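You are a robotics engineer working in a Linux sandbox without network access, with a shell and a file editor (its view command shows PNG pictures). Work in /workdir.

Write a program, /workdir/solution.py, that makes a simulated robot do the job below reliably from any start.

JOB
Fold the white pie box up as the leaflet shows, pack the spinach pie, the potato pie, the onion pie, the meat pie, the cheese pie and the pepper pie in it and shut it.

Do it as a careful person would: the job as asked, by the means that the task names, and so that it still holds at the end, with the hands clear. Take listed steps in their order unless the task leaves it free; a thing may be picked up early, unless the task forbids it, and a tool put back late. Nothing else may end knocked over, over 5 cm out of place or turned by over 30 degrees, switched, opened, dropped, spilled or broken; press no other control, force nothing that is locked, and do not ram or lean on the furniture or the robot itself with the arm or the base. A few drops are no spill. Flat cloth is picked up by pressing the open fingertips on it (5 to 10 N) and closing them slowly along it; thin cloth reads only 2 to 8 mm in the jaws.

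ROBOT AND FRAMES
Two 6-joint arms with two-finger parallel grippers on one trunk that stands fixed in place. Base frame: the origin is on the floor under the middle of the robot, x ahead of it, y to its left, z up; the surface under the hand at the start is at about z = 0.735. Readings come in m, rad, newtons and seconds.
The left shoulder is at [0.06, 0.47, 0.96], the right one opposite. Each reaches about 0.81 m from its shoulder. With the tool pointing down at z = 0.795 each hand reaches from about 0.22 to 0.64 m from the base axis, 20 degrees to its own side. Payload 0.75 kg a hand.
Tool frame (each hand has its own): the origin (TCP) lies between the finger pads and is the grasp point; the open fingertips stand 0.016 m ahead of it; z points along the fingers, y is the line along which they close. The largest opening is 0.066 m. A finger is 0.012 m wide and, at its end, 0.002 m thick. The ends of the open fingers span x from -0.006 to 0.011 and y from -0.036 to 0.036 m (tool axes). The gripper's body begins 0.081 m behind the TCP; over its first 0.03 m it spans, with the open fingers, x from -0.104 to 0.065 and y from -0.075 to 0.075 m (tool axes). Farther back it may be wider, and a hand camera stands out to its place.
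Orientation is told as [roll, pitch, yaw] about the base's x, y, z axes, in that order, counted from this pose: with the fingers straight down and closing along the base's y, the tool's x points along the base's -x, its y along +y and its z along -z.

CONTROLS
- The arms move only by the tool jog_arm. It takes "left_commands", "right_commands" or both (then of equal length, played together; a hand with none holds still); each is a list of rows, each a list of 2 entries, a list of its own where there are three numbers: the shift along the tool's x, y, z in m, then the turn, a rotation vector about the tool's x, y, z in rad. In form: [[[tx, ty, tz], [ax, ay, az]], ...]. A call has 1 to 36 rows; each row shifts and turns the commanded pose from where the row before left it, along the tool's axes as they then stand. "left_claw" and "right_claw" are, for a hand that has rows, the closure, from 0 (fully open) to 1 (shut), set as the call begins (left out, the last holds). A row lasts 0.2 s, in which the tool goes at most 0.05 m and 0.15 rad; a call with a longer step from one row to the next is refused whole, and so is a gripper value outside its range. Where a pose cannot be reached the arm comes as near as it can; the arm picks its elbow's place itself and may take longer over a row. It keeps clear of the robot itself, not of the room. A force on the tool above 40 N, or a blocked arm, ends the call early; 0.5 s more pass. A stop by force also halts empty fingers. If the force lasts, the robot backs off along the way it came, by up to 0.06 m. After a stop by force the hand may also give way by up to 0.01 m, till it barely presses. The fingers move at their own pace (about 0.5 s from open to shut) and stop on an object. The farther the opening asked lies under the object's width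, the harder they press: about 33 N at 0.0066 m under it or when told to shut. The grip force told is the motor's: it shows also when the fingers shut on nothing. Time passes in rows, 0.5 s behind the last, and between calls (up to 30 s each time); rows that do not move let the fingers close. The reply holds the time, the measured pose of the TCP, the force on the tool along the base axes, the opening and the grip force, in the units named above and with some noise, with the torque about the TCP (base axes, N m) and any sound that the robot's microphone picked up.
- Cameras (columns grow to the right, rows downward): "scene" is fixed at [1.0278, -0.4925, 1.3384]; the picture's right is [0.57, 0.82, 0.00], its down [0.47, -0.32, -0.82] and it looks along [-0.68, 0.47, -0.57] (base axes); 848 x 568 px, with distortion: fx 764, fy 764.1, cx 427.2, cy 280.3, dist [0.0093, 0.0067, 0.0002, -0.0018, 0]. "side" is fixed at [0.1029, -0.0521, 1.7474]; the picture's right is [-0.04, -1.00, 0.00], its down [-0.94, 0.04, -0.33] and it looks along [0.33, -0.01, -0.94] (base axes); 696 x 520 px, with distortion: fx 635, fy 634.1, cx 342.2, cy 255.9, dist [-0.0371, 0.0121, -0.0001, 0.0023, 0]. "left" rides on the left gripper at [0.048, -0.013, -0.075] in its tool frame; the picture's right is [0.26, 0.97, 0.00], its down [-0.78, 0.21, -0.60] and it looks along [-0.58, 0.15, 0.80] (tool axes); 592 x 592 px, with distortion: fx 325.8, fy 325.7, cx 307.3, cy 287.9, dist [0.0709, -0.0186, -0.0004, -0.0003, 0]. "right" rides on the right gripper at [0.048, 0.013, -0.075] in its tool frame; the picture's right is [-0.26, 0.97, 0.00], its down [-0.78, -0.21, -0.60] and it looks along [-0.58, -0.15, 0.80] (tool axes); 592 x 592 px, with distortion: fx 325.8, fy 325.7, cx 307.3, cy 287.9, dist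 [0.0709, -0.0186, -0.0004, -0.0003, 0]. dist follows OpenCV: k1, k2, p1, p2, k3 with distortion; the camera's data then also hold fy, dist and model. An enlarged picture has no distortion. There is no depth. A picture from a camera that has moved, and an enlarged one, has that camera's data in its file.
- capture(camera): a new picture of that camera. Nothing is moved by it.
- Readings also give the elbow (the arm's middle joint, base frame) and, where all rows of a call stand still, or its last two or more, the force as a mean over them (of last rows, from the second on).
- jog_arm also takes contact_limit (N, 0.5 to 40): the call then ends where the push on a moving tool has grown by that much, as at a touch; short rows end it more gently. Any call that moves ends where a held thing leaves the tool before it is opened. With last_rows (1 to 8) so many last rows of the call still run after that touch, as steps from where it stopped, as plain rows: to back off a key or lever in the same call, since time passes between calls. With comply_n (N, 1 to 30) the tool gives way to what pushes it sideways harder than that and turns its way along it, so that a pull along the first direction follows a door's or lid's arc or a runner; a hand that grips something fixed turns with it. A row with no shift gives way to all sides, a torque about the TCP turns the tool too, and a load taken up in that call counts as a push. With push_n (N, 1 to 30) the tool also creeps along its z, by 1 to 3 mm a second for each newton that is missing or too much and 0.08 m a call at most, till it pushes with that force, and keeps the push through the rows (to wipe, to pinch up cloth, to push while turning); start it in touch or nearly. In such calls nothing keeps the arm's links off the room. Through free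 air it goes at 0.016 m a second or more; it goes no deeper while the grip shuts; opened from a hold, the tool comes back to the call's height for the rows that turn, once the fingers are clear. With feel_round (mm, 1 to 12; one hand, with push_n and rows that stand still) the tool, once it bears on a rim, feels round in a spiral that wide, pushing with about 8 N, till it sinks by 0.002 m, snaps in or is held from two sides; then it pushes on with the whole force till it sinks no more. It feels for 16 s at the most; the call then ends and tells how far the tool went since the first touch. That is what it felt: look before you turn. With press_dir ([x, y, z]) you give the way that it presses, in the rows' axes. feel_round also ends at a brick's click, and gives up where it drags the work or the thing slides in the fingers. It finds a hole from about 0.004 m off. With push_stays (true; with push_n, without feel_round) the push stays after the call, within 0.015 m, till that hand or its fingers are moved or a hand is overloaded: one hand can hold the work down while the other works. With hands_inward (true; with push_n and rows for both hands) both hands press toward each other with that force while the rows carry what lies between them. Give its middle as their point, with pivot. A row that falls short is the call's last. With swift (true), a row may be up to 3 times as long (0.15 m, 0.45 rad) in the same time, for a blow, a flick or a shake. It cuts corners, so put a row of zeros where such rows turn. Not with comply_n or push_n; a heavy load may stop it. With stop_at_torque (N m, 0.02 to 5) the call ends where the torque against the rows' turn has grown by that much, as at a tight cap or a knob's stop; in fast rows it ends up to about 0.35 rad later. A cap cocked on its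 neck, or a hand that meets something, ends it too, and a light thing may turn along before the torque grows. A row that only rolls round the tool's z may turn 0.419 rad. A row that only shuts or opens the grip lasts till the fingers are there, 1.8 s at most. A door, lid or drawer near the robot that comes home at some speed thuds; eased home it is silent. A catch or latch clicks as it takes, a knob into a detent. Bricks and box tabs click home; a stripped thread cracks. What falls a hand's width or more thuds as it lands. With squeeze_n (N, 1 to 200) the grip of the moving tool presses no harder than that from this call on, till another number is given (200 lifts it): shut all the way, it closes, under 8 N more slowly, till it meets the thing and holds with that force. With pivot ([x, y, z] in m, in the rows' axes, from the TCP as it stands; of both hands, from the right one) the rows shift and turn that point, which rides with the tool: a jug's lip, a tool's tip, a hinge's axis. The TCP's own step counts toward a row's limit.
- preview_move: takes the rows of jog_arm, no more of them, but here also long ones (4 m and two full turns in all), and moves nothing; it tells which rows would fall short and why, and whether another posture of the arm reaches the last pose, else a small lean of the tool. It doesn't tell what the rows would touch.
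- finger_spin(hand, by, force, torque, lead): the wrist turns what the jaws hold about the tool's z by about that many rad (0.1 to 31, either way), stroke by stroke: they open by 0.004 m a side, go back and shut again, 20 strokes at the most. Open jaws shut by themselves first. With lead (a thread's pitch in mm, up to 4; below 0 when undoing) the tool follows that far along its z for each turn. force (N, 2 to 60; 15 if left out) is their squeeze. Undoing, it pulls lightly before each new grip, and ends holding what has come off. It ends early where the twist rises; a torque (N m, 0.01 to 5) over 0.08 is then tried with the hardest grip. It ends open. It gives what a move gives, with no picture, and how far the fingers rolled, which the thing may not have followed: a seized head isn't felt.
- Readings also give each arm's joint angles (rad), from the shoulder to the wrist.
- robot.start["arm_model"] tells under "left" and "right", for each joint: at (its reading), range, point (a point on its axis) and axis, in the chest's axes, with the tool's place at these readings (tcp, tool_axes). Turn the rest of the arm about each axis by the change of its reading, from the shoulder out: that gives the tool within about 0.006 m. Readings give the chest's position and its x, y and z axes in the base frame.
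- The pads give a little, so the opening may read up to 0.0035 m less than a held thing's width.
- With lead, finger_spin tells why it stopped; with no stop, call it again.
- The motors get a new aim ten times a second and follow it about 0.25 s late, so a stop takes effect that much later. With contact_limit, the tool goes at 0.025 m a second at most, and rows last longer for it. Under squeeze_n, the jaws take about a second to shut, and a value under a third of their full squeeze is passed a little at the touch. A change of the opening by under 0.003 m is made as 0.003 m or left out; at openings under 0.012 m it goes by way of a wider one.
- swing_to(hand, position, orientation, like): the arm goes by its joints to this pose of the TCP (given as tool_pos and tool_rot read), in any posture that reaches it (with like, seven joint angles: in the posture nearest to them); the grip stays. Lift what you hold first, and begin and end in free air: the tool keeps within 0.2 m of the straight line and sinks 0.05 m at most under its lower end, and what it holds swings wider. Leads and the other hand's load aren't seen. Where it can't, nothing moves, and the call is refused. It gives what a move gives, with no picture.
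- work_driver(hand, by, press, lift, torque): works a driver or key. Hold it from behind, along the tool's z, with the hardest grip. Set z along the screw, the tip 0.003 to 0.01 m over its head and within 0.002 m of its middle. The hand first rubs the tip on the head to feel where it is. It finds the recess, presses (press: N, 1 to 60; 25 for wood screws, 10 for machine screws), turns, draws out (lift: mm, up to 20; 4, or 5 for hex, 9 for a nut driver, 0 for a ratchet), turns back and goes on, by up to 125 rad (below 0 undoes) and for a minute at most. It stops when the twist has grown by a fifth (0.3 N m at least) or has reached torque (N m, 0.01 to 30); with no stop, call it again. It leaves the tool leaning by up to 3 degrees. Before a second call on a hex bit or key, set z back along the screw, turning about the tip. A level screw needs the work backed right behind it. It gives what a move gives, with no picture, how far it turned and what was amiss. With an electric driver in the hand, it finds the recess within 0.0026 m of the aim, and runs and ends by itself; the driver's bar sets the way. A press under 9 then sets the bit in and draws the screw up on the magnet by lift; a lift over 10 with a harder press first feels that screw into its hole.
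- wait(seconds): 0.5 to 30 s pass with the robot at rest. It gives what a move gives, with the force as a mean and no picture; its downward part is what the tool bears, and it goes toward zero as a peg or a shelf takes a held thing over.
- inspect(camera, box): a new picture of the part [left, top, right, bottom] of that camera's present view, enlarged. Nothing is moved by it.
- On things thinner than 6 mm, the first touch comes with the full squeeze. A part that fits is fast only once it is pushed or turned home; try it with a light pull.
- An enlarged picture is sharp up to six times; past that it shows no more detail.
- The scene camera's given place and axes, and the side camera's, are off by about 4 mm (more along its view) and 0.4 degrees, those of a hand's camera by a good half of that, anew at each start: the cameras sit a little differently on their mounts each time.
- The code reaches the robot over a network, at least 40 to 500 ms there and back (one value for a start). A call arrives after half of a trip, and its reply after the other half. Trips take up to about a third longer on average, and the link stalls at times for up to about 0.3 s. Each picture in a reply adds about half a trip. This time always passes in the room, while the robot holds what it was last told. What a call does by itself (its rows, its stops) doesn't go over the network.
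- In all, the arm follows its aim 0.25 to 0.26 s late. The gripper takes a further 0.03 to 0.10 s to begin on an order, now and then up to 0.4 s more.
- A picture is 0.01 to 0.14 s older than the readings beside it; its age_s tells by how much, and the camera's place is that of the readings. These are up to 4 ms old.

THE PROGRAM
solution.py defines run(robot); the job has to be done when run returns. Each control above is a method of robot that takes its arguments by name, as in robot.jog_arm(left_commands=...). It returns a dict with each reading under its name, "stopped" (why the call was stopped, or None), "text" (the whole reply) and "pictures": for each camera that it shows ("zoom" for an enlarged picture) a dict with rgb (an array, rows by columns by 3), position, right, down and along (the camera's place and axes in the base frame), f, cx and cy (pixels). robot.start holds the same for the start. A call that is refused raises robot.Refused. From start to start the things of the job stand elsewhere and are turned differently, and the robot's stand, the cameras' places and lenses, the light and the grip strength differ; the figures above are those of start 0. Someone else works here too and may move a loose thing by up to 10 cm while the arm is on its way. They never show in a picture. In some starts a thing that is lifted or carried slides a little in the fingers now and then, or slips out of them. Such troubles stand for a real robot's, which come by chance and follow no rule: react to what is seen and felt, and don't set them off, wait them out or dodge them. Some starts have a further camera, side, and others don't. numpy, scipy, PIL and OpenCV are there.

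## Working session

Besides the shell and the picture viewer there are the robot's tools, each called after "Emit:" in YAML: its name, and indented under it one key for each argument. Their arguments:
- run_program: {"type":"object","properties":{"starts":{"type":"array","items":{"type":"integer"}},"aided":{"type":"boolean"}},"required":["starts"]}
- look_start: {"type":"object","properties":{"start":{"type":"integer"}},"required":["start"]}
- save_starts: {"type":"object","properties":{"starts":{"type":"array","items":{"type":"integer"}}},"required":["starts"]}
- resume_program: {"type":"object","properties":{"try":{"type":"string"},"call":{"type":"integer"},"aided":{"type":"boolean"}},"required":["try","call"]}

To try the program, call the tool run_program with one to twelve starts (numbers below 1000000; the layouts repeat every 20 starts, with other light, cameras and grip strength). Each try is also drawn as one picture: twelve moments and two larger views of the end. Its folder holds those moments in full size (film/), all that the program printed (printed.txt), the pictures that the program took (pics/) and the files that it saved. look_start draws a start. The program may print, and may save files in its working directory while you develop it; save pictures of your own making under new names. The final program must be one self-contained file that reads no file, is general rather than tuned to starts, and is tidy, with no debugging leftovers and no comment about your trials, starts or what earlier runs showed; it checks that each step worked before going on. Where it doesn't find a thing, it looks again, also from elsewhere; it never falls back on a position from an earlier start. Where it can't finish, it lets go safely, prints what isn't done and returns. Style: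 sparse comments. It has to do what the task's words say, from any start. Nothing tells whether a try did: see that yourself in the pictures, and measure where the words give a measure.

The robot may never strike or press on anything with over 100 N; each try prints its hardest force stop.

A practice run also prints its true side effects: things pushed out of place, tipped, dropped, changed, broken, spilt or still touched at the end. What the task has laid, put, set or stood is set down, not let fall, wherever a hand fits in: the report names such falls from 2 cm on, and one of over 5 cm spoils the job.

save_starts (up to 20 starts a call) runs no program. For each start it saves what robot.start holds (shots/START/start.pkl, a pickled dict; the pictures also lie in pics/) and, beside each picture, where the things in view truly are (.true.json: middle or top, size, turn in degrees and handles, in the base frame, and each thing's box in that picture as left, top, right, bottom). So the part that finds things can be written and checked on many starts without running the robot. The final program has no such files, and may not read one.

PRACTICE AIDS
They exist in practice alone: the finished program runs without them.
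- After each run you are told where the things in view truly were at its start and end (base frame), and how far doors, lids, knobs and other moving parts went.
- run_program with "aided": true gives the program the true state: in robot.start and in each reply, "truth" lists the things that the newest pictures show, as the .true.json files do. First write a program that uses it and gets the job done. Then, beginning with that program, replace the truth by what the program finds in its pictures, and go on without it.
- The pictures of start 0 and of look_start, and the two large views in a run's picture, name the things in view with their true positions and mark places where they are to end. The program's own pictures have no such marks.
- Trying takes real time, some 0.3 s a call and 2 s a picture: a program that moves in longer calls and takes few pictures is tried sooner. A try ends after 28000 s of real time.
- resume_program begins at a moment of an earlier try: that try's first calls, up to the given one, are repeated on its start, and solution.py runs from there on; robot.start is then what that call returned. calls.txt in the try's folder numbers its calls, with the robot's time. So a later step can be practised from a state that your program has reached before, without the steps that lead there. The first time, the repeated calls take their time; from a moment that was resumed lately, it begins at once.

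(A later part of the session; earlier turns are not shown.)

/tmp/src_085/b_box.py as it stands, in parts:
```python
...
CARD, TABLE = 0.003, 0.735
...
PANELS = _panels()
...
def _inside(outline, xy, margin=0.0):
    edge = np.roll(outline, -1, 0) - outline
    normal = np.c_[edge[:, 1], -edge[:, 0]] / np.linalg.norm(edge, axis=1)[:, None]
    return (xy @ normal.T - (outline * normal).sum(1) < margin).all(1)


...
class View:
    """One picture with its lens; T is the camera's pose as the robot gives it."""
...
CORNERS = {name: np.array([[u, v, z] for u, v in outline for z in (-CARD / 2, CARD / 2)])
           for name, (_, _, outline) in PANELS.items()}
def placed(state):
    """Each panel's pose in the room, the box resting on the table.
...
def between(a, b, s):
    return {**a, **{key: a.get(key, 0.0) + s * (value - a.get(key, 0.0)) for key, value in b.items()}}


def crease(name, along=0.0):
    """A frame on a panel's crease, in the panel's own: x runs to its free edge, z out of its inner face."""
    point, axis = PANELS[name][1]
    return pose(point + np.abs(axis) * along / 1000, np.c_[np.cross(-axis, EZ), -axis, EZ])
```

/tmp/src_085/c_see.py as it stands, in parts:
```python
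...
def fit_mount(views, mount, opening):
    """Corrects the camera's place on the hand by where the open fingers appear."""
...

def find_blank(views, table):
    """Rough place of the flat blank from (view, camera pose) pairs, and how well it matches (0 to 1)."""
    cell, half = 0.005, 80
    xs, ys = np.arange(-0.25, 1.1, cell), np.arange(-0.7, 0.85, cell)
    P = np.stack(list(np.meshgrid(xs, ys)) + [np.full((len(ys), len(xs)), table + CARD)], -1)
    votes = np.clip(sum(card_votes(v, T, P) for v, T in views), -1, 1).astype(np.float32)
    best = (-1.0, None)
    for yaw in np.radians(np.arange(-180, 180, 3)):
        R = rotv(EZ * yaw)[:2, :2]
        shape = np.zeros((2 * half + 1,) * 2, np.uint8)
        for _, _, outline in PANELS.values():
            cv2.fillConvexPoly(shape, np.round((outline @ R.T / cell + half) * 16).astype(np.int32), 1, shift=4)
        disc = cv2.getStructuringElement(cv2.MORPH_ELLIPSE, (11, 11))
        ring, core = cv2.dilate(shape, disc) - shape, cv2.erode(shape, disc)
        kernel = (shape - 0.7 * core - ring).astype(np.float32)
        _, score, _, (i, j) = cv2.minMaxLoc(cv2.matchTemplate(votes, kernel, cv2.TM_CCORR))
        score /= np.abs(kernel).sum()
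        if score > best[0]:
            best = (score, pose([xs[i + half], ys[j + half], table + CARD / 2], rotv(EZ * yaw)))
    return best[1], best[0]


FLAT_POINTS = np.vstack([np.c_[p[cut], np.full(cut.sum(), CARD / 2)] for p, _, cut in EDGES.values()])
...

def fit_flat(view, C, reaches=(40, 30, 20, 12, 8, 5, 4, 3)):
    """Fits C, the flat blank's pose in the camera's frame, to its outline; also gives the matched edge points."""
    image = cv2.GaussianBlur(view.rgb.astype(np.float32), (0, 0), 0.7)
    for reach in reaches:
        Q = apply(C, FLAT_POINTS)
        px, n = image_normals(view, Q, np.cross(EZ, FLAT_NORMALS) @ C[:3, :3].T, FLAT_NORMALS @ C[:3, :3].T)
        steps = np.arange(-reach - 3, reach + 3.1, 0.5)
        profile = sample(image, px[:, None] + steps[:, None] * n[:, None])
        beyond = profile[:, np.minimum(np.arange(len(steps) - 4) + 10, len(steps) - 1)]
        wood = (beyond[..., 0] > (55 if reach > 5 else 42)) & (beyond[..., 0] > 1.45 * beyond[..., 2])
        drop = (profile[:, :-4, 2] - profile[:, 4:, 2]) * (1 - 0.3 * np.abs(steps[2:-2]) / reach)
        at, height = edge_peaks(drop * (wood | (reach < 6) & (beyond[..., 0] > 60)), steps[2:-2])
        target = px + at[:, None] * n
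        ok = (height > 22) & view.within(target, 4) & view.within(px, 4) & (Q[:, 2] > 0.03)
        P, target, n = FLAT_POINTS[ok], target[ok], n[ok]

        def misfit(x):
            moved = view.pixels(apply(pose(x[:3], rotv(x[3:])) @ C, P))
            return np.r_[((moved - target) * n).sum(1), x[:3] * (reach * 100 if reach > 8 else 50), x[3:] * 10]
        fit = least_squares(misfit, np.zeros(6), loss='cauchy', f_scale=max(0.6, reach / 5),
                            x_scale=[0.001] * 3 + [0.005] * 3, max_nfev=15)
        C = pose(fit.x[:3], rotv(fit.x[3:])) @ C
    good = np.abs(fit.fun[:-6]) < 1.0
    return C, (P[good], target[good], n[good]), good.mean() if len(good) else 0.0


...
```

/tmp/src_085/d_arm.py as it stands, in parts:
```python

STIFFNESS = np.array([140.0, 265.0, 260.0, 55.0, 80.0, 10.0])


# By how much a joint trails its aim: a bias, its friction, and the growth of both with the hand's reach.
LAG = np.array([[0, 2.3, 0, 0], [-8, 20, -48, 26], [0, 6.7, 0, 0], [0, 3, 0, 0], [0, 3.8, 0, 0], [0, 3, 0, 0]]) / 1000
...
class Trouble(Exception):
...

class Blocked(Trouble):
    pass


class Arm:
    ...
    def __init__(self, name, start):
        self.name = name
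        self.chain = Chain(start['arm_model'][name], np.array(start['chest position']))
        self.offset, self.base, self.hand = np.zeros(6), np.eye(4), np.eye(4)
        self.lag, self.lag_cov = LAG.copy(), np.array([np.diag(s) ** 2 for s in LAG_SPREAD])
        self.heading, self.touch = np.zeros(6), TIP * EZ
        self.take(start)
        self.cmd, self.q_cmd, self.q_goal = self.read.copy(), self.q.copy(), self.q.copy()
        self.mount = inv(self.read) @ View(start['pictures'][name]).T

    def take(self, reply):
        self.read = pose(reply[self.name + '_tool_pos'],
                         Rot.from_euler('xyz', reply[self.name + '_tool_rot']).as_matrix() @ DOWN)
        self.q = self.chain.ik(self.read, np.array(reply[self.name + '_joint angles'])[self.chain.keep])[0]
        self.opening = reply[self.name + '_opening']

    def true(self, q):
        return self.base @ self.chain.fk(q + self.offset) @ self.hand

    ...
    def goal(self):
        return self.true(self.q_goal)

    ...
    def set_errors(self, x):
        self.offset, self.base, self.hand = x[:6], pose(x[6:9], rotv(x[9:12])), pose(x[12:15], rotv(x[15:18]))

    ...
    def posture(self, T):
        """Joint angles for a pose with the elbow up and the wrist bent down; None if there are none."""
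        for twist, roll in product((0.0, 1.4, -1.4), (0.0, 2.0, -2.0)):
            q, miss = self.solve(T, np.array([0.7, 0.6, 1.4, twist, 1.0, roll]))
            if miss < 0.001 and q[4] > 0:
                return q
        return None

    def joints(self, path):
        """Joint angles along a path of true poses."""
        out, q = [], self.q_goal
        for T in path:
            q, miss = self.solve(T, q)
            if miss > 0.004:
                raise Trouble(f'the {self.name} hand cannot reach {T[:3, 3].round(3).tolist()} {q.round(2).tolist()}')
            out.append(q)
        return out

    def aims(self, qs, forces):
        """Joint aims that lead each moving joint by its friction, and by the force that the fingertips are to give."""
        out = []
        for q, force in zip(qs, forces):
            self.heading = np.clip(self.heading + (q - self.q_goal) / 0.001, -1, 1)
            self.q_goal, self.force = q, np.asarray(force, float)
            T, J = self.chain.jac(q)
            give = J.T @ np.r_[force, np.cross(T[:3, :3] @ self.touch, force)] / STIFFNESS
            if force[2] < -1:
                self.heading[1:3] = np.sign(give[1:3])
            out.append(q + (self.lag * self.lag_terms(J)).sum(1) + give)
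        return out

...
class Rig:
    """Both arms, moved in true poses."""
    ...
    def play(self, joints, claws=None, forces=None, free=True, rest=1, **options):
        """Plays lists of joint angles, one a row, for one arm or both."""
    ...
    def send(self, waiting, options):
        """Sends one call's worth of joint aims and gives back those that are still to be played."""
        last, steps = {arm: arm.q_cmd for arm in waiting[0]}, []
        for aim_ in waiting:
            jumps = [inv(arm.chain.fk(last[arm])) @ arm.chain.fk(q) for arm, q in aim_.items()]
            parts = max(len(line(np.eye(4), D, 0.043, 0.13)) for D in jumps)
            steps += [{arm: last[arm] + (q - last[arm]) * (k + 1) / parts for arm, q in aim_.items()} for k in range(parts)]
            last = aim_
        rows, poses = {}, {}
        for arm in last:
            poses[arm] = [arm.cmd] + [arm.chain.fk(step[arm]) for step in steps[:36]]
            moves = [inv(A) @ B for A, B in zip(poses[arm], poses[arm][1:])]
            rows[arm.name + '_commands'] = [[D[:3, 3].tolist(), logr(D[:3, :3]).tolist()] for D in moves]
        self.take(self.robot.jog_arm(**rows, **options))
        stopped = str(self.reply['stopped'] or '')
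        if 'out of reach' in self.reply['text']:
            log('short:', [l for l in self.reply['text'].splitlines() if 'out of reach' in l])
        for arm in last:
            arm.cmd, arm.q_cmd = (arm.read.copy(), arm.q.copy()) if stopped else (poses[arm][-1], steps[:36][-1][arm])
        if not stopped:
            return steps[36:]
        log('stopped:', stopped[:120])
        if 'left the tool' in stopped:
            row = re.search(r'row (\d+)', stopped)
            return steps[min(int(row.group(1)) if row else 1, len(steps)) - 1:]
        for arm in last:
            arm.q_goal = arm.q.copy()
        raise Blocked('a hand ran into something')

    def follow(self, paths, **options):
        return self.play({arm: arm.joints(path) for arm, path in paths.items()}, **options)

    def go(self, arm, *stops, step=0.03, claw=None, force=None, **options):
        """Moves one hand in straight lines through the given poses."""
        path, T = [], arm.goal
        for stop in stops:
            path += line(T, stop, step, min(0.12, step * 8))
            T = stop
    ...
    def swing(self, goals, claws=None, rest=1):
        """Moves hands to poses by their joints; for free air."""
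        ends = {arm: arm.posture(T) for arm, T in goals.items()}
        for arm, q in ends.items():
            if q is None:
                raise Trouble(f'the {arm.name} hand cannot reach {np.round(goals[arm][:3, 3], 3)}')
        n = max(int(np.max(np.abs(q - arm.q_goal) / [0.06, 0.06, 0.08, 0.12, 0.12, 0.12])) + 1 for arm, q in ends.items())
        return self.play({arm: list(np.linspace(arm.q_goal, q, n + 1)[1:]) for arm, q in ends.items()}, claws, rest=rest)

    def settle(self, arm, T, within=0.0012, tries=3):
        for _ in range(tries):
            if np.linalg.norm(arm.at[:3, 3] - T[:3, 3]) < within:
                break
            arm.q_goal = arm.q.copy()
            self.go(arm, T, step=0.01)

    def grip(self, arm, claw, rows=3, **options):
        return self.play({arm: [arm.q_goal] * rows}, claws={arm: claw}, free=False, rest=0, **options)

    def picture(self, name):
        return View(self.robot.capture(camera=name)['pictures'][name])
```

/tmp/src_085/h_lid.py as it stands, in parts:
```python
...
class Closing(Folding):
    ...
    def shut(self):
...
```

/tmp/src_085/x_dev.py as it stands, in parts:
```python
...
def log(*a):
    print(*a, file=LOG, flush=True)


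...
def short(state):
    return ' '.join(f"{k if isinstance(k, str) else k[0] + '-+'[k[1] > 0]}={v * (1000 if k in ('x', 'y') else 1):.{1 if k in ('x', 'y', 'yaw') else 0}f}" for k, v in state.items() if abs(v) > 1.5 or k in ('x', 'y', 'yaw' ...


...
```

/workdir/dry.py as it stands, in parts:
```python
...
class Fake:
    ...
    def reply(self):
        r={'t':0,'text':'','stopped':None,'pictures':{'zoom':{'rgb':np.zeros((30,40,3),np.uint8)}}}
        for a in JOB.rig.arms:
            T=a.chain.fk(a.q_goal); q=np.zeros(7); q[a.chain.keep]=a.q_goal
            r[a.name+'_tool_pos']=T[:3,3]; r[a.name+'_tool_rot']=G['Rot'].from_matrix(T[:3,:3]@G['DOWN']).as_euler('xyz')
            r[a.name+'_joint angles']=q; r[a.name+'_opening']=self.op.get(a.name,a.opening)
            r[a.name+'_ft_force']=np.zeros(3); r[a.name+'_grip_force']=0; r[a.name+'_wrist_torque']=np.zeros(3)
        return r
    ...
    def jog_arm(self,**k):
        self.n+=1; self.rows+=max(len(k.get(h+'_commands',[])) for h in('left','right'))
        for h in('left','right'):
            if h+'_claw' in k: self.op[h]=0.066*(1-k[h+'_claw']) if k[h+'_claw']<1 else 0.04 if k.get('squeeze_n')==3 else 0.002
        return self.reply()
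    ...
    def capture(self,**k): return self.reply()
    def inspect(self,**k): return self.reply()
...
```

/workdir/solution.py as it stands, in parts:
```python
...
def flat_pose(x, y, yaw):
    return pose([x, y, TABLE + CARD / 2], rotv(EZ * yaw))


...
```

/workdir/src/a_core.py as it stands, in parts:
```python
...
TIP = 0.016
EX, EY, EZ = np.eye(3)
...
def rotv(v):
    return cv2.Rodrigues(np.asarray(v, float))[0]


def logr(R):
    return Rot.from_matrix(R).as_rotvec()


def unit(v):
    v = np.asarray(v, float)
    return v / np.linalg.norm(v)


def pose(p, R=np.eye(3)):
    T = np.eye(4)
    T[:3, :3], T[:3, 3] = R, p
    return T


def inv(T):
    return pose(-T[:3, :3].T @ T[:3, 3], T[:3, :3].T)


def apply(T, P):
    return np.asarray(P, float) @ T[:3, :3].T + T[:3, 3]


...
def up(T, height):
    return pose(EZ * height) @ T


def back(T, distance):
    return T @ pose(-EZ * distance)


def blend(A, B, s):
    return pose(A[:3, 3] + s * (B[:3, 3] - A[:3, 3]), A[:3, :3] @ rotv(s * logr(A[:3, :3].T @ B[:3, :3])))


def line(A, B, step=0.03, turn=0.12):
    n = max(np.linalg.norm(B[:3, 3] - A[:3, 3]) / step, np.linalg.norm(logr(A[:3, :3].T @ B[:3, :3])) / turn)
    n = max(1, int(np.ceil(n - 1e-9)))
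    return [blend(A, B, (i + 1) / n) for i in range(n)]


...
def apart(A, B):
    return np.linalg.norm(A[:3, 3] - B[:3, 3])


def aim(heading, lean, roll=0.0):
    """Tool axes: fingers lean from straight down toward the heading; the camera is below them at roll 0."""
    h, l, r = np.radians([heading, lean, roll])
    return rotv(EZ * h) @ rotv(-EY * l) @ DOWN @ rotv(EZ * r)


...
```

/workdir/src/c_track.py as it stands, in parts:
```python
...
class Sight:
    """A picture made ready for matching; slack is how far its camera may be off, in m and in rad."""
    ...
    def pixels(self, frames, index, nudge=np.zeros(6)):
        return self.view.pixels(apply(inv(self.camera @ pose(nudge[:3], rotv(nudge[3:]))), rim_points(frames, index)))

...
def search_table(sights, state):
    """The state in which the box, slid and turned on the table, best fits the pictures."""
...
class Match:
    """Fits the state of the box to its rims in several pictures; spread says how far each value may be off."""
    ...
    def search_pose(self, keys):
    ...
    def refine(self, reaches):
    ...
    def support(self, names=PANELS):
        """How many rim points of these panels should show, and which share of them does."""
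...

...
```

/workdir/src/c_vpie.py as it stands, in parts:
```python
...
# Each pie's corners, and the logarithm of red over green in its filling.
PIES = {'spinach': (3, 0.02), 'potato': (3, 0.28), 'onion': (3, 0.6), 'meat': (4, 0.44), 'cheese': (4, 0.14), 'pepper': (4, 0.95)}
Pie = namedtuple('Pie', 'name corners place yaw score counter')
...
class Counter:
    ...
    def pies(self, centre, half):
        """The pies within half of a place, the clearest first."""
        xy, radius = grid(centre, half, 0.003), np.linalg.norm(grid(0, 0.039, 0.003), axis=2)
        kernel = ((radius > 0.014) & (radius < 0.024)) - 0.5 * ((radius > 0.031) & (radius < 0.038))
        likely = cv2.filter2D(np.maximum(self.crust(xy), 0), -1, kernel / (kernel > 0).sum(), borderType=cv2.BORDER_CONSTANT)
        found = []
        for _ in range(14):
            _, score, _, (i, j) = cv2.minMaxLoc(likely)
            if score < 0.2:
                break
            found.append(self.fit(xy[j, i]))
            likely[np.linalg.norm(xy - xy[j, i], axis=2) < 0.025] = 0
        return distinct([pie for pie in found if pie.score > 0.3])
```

```bash
cd /workdir && sed -i "s/'pepper': (4, 0.95)/'pepper': (4, 0.75)/; s/pie.score > 0.3\]/pie.score > 0.55]/" src/c_vpie.py && python3 - <<'E'
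import re
def sub(path,a,b,count=1):
    s=open(path).read(); assert a in s,(path,a); open(path,'w').write(s.replace(a,b,count))
p='src/d_arm.py'
sub(p,'''class Blocked(Trouble):
    pass
''','''class Slipped(Trouble):
    pass


def need(condition, otherwise):
    if not condition:
        raise Trouble(otherwise)
''')
sub(p,"self.heading, self.touch = np.zeros(6), TIP * EZ","self.heading, self.load = np.zeros(6), None")
sub(p,'''            if miss > 0.004:
                raise Trouble(f'the {self.name} hand cannot reach {T[:3, 3].round(3).tolist()} {q.round(2).tolist()}')
''','''            need(miss < 0.004, f'the {self.name} hand cannot reach {T[:3, 3].round(3).tolist()}')
''')
sub(p,"self.q_goal, self.force = q, np.asarray(force, float)","self.q_goal = q")
sub(p,"T[:3, :3] @ self.touch","T[:3, 2] * TIP")
sub(p,'''        self.take(self.robot.jog_arm(**rows, **options))
        stopped = str(self.reply['stopped'] or '')
        if 'out of reach' in self.reply['text']:
            log('short:', [l for l in self.reply['text'].splitlines() if 'out of reach' in l])
        for arm in last:
            arm.cmd, arm.q_cmd = (arm.read.copy(), arm.q.copy()) if stopped else (poses[arm][-1], steps[:36][-1][arm])
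        if not stopped:
            return steps[36:]
        log('stopped:', stopped[:120])
        if 'left the tool' in stopped:
            row = re.search(r'row (\\d+)', stopped)
            return steps[min(int(row.group(1)) if row else 1, len(steps)) - 1:]
        for arm in last:
            arm.q_goal = arm.q.copy()
        raise Blocked('a hand ran into something')
''','''        try:
            self.take(self.robot.jog_arm(**rows, **options))
        except self.robot.Refused as refusal:
            self.halt(last, Trouble(f'a move was refused: {refusal}'))
        stopped = str(self.reply['stopped'] or '')
        log_stop(self.reply)  # dev
        for arm in last:
            arm.cmd, arm.q_cmd = (arm.read.copy(), arm.q.copy()) if stopped else (poses[arm][-1], steps[:36][-1][arm])
        for arm in self.arms:
            if arm.load and (arm.opening < THINNEST[arm.load] or arm.load == 'pie' and 'left the tool' in stopped):
                lost, arm.load = arm.load, None
                self.halt(last, Slipped(f'the {lost} slipped out of the {arm.name} hand'))
        if not stopped:
            return steps[36:]
        if 'left the tool' not in stopped:
            self.halt(last, Trouble('a hand ran into something'))
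        row = re.search(r'row (\\d+)', stopped)
        return steps[min(int(row.group(1)) if row else 1, len(steps)) - 1:]

    def halt(self, arms, trouble):
        for arm in arms:
            arm.q_goal = arm.q.copy()
        raise trouble
''')
sub(p,'''            if q is None:
                raise Trouble(f'the {arm.name} hand cannot reach {np.round(goals[arm][:3, 3], 3)}')
''','''            need(q is not None, f'the {arm.name} hand cannot reach {goals[arm][:3, 3].round(3).tolist()}')
''')
sub(p,"if np.linalg.norm(arm.at[:3, 3] - T[:3, 3]) < within:","if apart(arm.at, T) < within:")
sub(p,'''    def picture(self, name):
        return View(self.robot.capture(camera=name)['pictures'][name])
''','''    def shut(self, arm, **options):
        """Shuts the fingers and waits till they stand; gives their opening."""
        for _ in range(6):
            before = arm.opening
            self.grip(arm, 1, **options)
            if abs(arm.opening - before) < 0.0007:
                break
        return arm.opening

    def picture(self, name):
        self.take(self.robot.capture(camera=name))
        return View(self.reply['pictures'][name])
''')
sub(p,"STIFFNESS = np.array([140.0, 265.0, 260.0, 55.0, 80.0, 10.0])\n\n\n","STIFFNESS = np.array([140.0, 265.0, 260.0, 55.0, 80.0, 10.0])\nTHINNEST = {'card': 0.0008, 'pie': 0.025}\n")
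sub(p,'''    def take(self, reply):
        self.reply = reply
        for arm in self.arms:
            arm.take(reply)
''','''    def take(self, reply):
        self.reply = reply
        for arm in self.arms:
            if arm.name + '_tool_pos' in reply:
                arm.take(reply)
''')
E
cat > src/e_cal.py <<'E'


ERROR_SPREAD = np.array([0.03, 0.03, 0.03, 0.07, 0.07, 0.07] + [0.006] * 3 + [0.008] * 3 + [0.0004] * 3 + [0.004] * 3)


def flat_pose(x, y, yaw):
    return pose([x, y, TABLE + CARD / 2], rotv(EZ * yaw))


def place_of(T):
    return dict(x=T[0, 3], y=T[1, 3], yaw=np.degrees(np.arctan2(T[1, 0], T[0, 0])))


class Survey:
    """Finds the arms' errors, and the blank's place, from the hands' pictures of the flat blank."""

    def __init__(self, arms, blank):
        self.arms, self.blank, self.shots = arms, blank, []
        self.errors = np.zeros((len(arms), len(ERROR_SPREAD)))

    def add(self, arm, view, guess):
        """Takes a picture in if the outline fits it."""
        C, (P, target, n), share = fit_flat(view, inv(arm.camera) @ guess)
        if share < 0.85 or len(P) < 80:
            return False

        def misfit(x):
            return ((view.pixels(apply(C @ pose(x[:3], rotv(x[3:])), P)) - target) * n).sum(1)
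        J = np.array([misfit(1e-5 * e) - misfit(-1e-5 * e) for e in np.eye(6)]).T / 2e-5
        centre = apply(inv(C), np.zeros(3))
        A = np.block([[np.eye(3), np.cross(np.eye(3), centre).T * -1], [np.zeros((3, 3)), np.eye(3)]])
        cov = np.linalg.inv(J.T @ J + np.eye(6)) + A @ np.diag([0.0005] * 3 + [0.002] * 3) ** 2 @ A.T
        self.shots.append((arm, arm.q.copy(), C, np.linalg.cholesky(np.linalg.inv(cov)).T))
        return True

    def solve(self):
        """Sets the arms' errors; gives how badly the worst picture agrees, in its own spreads."""
        x, y, yaw = place_of(self.blank).values()
        start = np.r_[self.errors.ravel(), x, y, np.radians(yaw)]

        def misfit(values):
            self.errors, self.blank = values[:-3].reshape(len(self.arms), -1), flat_pose(*values[-3:])
            for arm, errors in zip(self.arms, self.errors):
                arm.set_errors(errors * ERROR_SPREAD)
            out = [values[:-3], values[-3:] - start[-3:]]
            for arm, q, C, weight in self.shots:
                D = inv(arm.true(q) @ arm.mount @ C) @ self.blank
                out.append(weight @ np.r_[D[:3, 3], logr(D[:3, :3])])
            return np.concatenate(out)
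        fit = least_squares(misfit, start, loss='soft_l1', f_scale=2.5, x_scale='jac', max_nfev=15)
        return np.sqrt((misfit(fit.x)[len(start):].reshape(-1, 6) ** 2).mean(1)).max()
E
sed -i 's/def fit_flat(view, C, reaches=(40, 30, 20, 12, 8, 5, 4, 3)):/def fit_flat(view, C):/; s/    for reach in reaches:\n        Q = apply(C/X/' src/c_see.py
python3 - <<'E'
p='/workdir/src/c_see.py'; s=open(p).read()
s=s.replace("    for reach in reaches:\n        Q = apply(C, FLAT_POINTS)","    for reach in (30, 20, 12, 8, 5, 4, 3):\n        Q = apply(C, FLAT_POINTS)")
s=s.replace('''def find_blank(views, table):
    """Rough place of the flat blank from (view, camera pose) pairs, and how well it matches (0 to 1)."""''','''def find_blank(views):
    """Rough pose of the flat blank from (view, camera pose) pairs."""''').replace("table + CARD","TABLE + CARD").replace("    return best[1], best[0]\n","    return best[1]\n")
open(p,'w').write(s)
E
cat > src/f_job.py <<'E'


FINGER = np.array([0.0031, 0.0, TIP])
PARK = {'left': pose([0.33, 0.36, 0.98], aim(-40, 0)), 'right': pose([0.33, -0.33, 0.98], aim(40, 0))}
# Where the left hand looks at the flat blank from: x and y beside its middle, z, heading, lean and roll.
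SURVEY = ((-0.09, 0.02, 0.95, -15, 5, 0), (-0.06, 0.07, 0.88, -10, 15, 0), (-0.02, 0.02, 0.86, -50, 20, -100),
          (0.03, -0.03, 0.87, -70, 25, -160), (0.05, 0.0, 0.86, -70, 30, -30), (-0.02, 0.0, 0.86, -90, 25, 0),
          (-0.06, 0.08, 0.87, -125, 20, 20))
RESTING = dict(x=0.007, y=0.007, yaw=2, roll=0.5, pitch=1.5, rise=0.0007)
CARRIED = dict(x=0.016, y=0.008, yaw=2, roll=3, pitch=3.5, rise=0.003)
LEVEL = dict(roll=0.0, pitch=0.0, rise=0.0)
SIDES, EARS, HEELS, WINGS = ([(kind, 1), (kind, -1)] for kind in ('side', 'ear', 'heel', 'wing'))


def claw_for(opening):
    return float(np.clip(1 - opening / 0.066, 0, 1))


def finger_points(opening, length=0.06):
    """Points on the edges of both fingers, in the tool's frame."""
    t = np.arange(0, length, 0.002)
    return np.vstack([np.c_[x, s * y, TIP - t] for s in (-1, 1) for x in (-0.0016 - 0.357 * t, 0.0079 + 0.2 * t)
                      for y in (opening / 2 + 0.096 * t, opening / 2 + 0.002 + 0.44 * t)])


def lowest_point(R, opening):
    """The middle of the fingertips' lowest edge."""
    P = finger_points(opening, 0.001)
    height = P @ R[2]
    return P[height < height.min() + 0.0005].mean(0)


def spreads(state, loose):
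    """How far each value of a state may be off; folds that lie hidden in the box are left out."""
    hidden = EARS * (state['inner'] > 60) + (WINGS + HEELS + ['lip']) * (state['back'] + state['lid'] > 150)
    tilted = abs(state['roll']) > 10 or abs(state['pitch']) > 5
    return {**(CARRIED if tilted else RESTING), **{name: loose.get(name, 2) for name in FOLDS if name not in hidden}}


class Job:
    """What the robot knows of the box, and the ways in which it looks at it and handles it."""

    def __init__(self, robot):
        self.rig = Rig(robot)
        self.left, self.right = self.rig.arms
        self.fixed = {name: View(p) for name, p in robot.start['pictures'].items() if name in ('scene', 'side')}
        self.corrections, self.held = {}, {}
        self.state = dict.fromkeys((*POSE_KEYS, *FOLDS), 0.0)

    @property
    def box(self):
        return placed(self.state)['floor']

    def park(self, *arms):
        self.rig.swing({arm: PARK[arm.name] for arm in arms})

    def find_flat(self):
        """Looks for the flat blank with the fixed cameras and, from place to place, with the left hand's."""
        rig, arm = self.rig, self.left
        views = [(view, view.T) for view in map(rig.picture, self.fixed)]
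        rig.swing({self.right: PARK['right']}, claws={self.right: 0})
        for x, y in ((0.33, 0.08), (0.3, 0.2), (0.4, 0.0)):
            rig.swing({arm: pose([x, y, 0.98], aim(-15, 5))}, claws={arm: 0}, rest=2)
            view = rig.picture(arm.name)
            views.append((view, view.T))
            for guess in (find_blank(views), find_blank(views[-1:])):
                C, (P, _, _), share = fit_flat(view, inv(view.T) @ guess)
                if share > 0.8 and len(P) > 80:
                    return flat_pose(0, 0, 0) @ inv(flat_pose(0, 0, 0)) @ view.T @ C
        raise Trouble('the flat box was not found')

    def calibrate(self):
        rig, survey = self.rig, Survey(self.rig.arms, self.find_flat())
        x0, y0 = min(survey.blank[0, 3], 0.45), survey.blank[1, 3]
        stops = {arm: [pose([x0 + x, middle + y * s, z], aim(heading * s, lean, roll * s)) for x, y, z, heading, lean, roll in SURVEY]
                 for arm, s, middle in ((self.left, 1, y0), (self.right, -1, min(y0 - 0.04, 0.0)))}
        for arm in rig.arms:
            views = []
            for T in stops[arm]:
                if arm.posture(T) is not None:
                    rig.swing({arm: T}, rest=2)
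                    view = rig.picture(arm.name)
                    if not views:
                        arm.mount = fit_mount([view], inv(arm.read) @ view.T, arm.opening)
                    if survey.add(arm, view, survey.blank if views else find_blank([(view, arm.camera)])) or \
                            survey.add(arm, view, find_blank([(view, arm.camera)]) if views else survey.blank):
                        views.append(view)
                        log(arm.name, round(survey.solve(), 2), short(place_of(survey.blank)))  # dev
                        survey.solve()
            need(len(views) >= 4, f'the {arm.name} hand could not make out the flat box')
            arm.mount = fit_mount(views, arm.mount, arm.opening)
            self.park(arm)
        self.state.update(place_of(survey.blank))
        views = {name: self.enlarged(name) for name in self.fixed}
        rig.swing({self.left: stops[self.left][0]}, rest=2)
        need(survey.add(self.left, rig.picture('left'), survey.blank) and survey.solve() < 2.5, 'the flat box moved while it was measured')
        log('cal', survey.solve(), survey.errors * ERROR_SPREAD * 1000)  # dev
        self.state.update(place_of(survey.blank))
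        for name, view in views.items():
            self.calibrate_fixed(name, view)

    def calibrate_fixed(self, name, view):
        if view is None:
            return
        match = Match([Sight(view, view.T, (0.004, 0.007))], self.state, dict(x=0.008, y=0.008, yaw=1))
        match.search_pose(['x', 'y', 'yaw'])
        match.refine((7, 4))
        camera = self.box @ inv(placed(match.state)['floor']) @ match.sights[0].camera
        match = Match([Sight(view, camera, (0.004, 0.007))], self.state, dict(x=1e-5))
        match.refine((4, 3, 3))
        count, share = match.support()
        log(name, round(count), round(share, 2))  # dev
        if count > 60 and share > 0.6:
            self.corrections[name] = match.sights[0].camera @ inv(view.T)

    def enlarged(self, name):
        """A fixed camera's picture of the box alone, or None where that is out of its view."""
        view = self.fixed[name]
        px = view.pixels(apply(inv(view.T), np.vstack([apply(F, CORNERS[panel]) for panel, F in placed(self.state).items()])))
        low, high = np.maximum(px.min(0) - 25, 0), np.minimum(px.max(0) + 25, view.size)
        if (high - low).min() < 60:
            return None
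        return View(self.rig.robot.inspect(camera=name, box=[int(a) for a in (*low, *high)])['pictures']['zoom'])

    def fixed_sights(self, take):
        views = {name: take(name) for name in self.corrections}
        return [Sight(view, self.corrections[name] @ view.T, (0.002, 0.003)) for name, view in views.items() if view]

    def look(self, arm, loose=None):
        """Measures the box with a hand's camera and the fixed ones; loose gives the spread of folds that are in doubt."""
        state = self.state if self.held else {**self.state, **LEVEL}
        spread = spreads(state, loose or {})
        own = Sight(self.rig.picture(arm.name), arm.camera, (0.0005, 0.001))
        sights = [own] + self.fixed_sights(self.enlarged)
        match = Match(sights, state, spread).fit()
        if match.support()[1] < 0.75:
            sights = [own] + self.fixed_sights(self.rig.picture)
            wider = Match(sights, search_table(sights, state), spread).fit()
            match = wider if wider.support()[1] > match.support()[1] + 0.03 else match
        log_look(self, arm, sights, state, spread, match)  # dev
        need(match.support()[1] > 0.55, 'the box is not to be seen as it should be')
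        self.state = match.state

    def approach(self, arm, target, loose=None, claw=0):
        """Brings a hand to a pose that goes with the box and looks from there, again if the box lies elsewhere."""
        for _ in range(3):
            T = target()
            self.rig.swing({arm: T}, claws={arm: claw})
            self.look(arm, loose)
            if apart(target(), T) < 0.025:
                break

    def overlook(self, arm, v, loose=None):
        """Looks down on the box, v mm along its middle line."""
        R, spot = aim(-20 if arm is self.left else 45, 8), apply(arm.mount, unit([0, -0.27, 1]) * 0.33)
        self.approach(arm, lambda: self.tip(0, v, 0, self.box[:3, :3].T @ R, spot), loose)

    def tip(self, u, v, z, R, point=FINGER):
        """The tool pose that puts a point of the fingers at (u, v) on the box and z over the table, in mm."""
        R = self.box[:3, :3] @ R
        return pose(apply(self.box, [u / 1000, v / 1000, z / 1000 - CARD / 2]) - R @ point, R)

    def clasp(self, name, along, radius, skew=0.0, flip=1):
        """A tool pose on a panel: the fingers on both faces, pointing at its crease from radius mm."""
        R = rotv(EZ * np.radians(skew)) @ np.c_[-flip * EY, flip * EZ, -EX]
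        return crease(name, along) @ pose(EX * radius / 1000 - R @ FINGER, R)

    def against(self, name, state, R, along, radius, opening=0.0, level=False, finger=1):
        """The tool pose in which a fingertip, radius mm from a panel's crease, touches its outer face."""
        F = placed(state)[name]
        spot = apply(F @ crease(name, along), EX * radius / 1000)
        T = pose(spot - R @ (FINGER + finger * EY * opening / 2), R)
        fingers = finger_points(opening)
        fingers = fingers[finger * fingers[:, 1] >= 0] if opening else fingers
        way = F[:3, 2] * [1, 1, not level]
        for _ in range(3):
            P = apply(inv(F) @ T, fingers)
            depth = P[_inside(PANELS[name][2], P[:, :2], 0.001), 2].max(initial=-0.004) + CARD / 2
            T = pose(-way * depth / (way @ way)) @ T
        return T

    def take(self, arm, name, local, angle=-90, opening=0.04, standoff=0.055, look=True):
        """Grips a panel by its faces, which lifts it to the given angle if it lies below that."""
        def stops():
            F = placed(self.state)[name]
            end = placed({**self.state, name: max(angle, self.state[name])})[name] @ local
            astride = pose(apply(F @ local, FINGER) - apply(end, FINGER)) @ end
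            away = F[:3, :3] @ local[:3, 2] * -standoff
            return pose(away) @ astride, pose(away * 0.8) @ astride, astride, end
        rig = self.rig
        for _ in range(3 if look else 1):
            if look:
                self.approach(arm, lambda: stops()[0], claw=claw_for(opening))
            else:
                rig.swing({arm: stops()[0]}, claws={arm: claw_for(opening)})
            rig.go(arm, *stops()[1:3], step=0.015)
            rig.go(arm, stops()[3], claw=1, squeeze_n=200, free=False, rest=2)
            if arm.opening > 0.004:
                rig.shut(arm)
            log('take', name, arm.opening)  # dev
            if THINNEST['card'] < arm.opening < 0.0045:
                self.state[name], self.held[arm], arm.load = max(angle, self.state[name]), (name, local), 'card'
                return
            rig.grip(arm, claw_for(opening))
            rig.go(arm, stops()[0], step=0.018, free=False)
        raise Trouble(f'the {arm.name} hand got no hold of the card')

    def move(self, *changes, pace=1.0):
        """Takes the box through the given states; each hand that holds a panel goes with it."""
        paths, states = {arm: [] for arm in self.held}, [self.state]
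        for change in changes:
            start, frames = states[-1], placed(states[-1])
            now = {arm: inv(frames[panel]) @ (paths[arm][-1] if paths[arm] else arm.goal)
                   for arm, (panel, _) in self.held.items()}

            def hands(s):
                frames = placed(between(start, change, s))
                return {arm: frames[panel] @ blend(now[arm], local, s) for arm, (panel, local) in self.held.items()}
            probes = [hands(s) for s in np.linspace(0, 1, 5)]
            count = max(sum(len(line(a[arm], b[arm], 0.003, 0.022)) for a, b in zip(probes, probes[1:])) for arm in paths)
            for s in np.linspace(0, 1, int(np.ceil(count / 5 / pace)) + 1)[1:]:
                states.append(between(start, change, s))
                for arm, T in hands(s).items():
                    paths[arm].append(T)
        joints = {arm: arm.joints(path) for arm, path in paths.items()}
        try:
            self.rig.play(joints, free=False)
            self.state = states[-1]
        except Trouble:
            self.state = states[1 + np.argmin(sum(np.abs(np.array(qs) - arm.q).sum(1) for arm, qs in joints.items()))]
            raise

    def let_go(self, arm, opening=0.03, standoff=0.055):
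        del self.held[arm]
        arm.load = None
        self.rig.grip(arm, claw_for(opening), rows=2)
        self.rig.go(arm, back(arm.goal, standoff), step=0.018)

    def press(self, spots, force, opening=0.03):
        """Sets fingertips on the flat card, at (u, v, tool axes) for each hand, and presses."""
        rig = self.rig
        at = {arm: self.tip(u, v, 3, self.box[:3, :3].T @ R, lowest_point(R, opening)) for arm, (u, v, R) in spots.items()}
        rig.swing({arm: up(T, 0.075) for arm, T in at.items()}, claws={arm: claw_for(opening) for arm in at})
        rig.follow({arm: line(arm.goal, up(T, 0.012), 0.022) + line(up(T, 0.012), T, 0.005) for arm, T in at.items()}, free=False)
        rig.follow({arm: [T] * 2 for arm, T in at.items()}, forces={arm: -EZ * force for arm in at})

    def lift(self, *arms):
        self.rig.follow({arm: line(arm.goal, up(arm.goal, 0.08), 0.022) for arm in arms}, free=False)

    def stand_clear(self):
        """Lays the box down, lets go of it and parks both hands."""
        rig = self.rig
        self.held = {arm: hold for arm, hold in self.held.items() if arm.load}
        if self.held:
            with suppress(Trouble):
                self.move(LEVEL)
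        self.held = {}
        for arm in rig.arms:
            arm.load = None
        for arm in sorted(rig.arms, key=lambda arm: -arm.at[2, 3]):
            with suppress(Trouble):
                rig.grip(arm, claw_for(arm.opening + 0.015), squeeze_n=200)
            for step in (back(np.eye(4), 0.025),) * 2 + (None,) * 4:
                if arm.goal[2, 3] < 0.93:
                    with suppress(Trouble):
                        rig.go(arm, up(arm.goal, 0.035) if step is None else arm.goal @ step, step=0.018, free=False, rest=0)
        for arm in rig.arms:
            with suppress(Trouble):
                self.park(arm)
E
sed -i 's/return flat_pose(0, 0, 0) @ inv(flat_pose(0, 0, 0)) @ view.T @ C/return view.T @ C/' src/f_job.py
```

```text
(no output)
```

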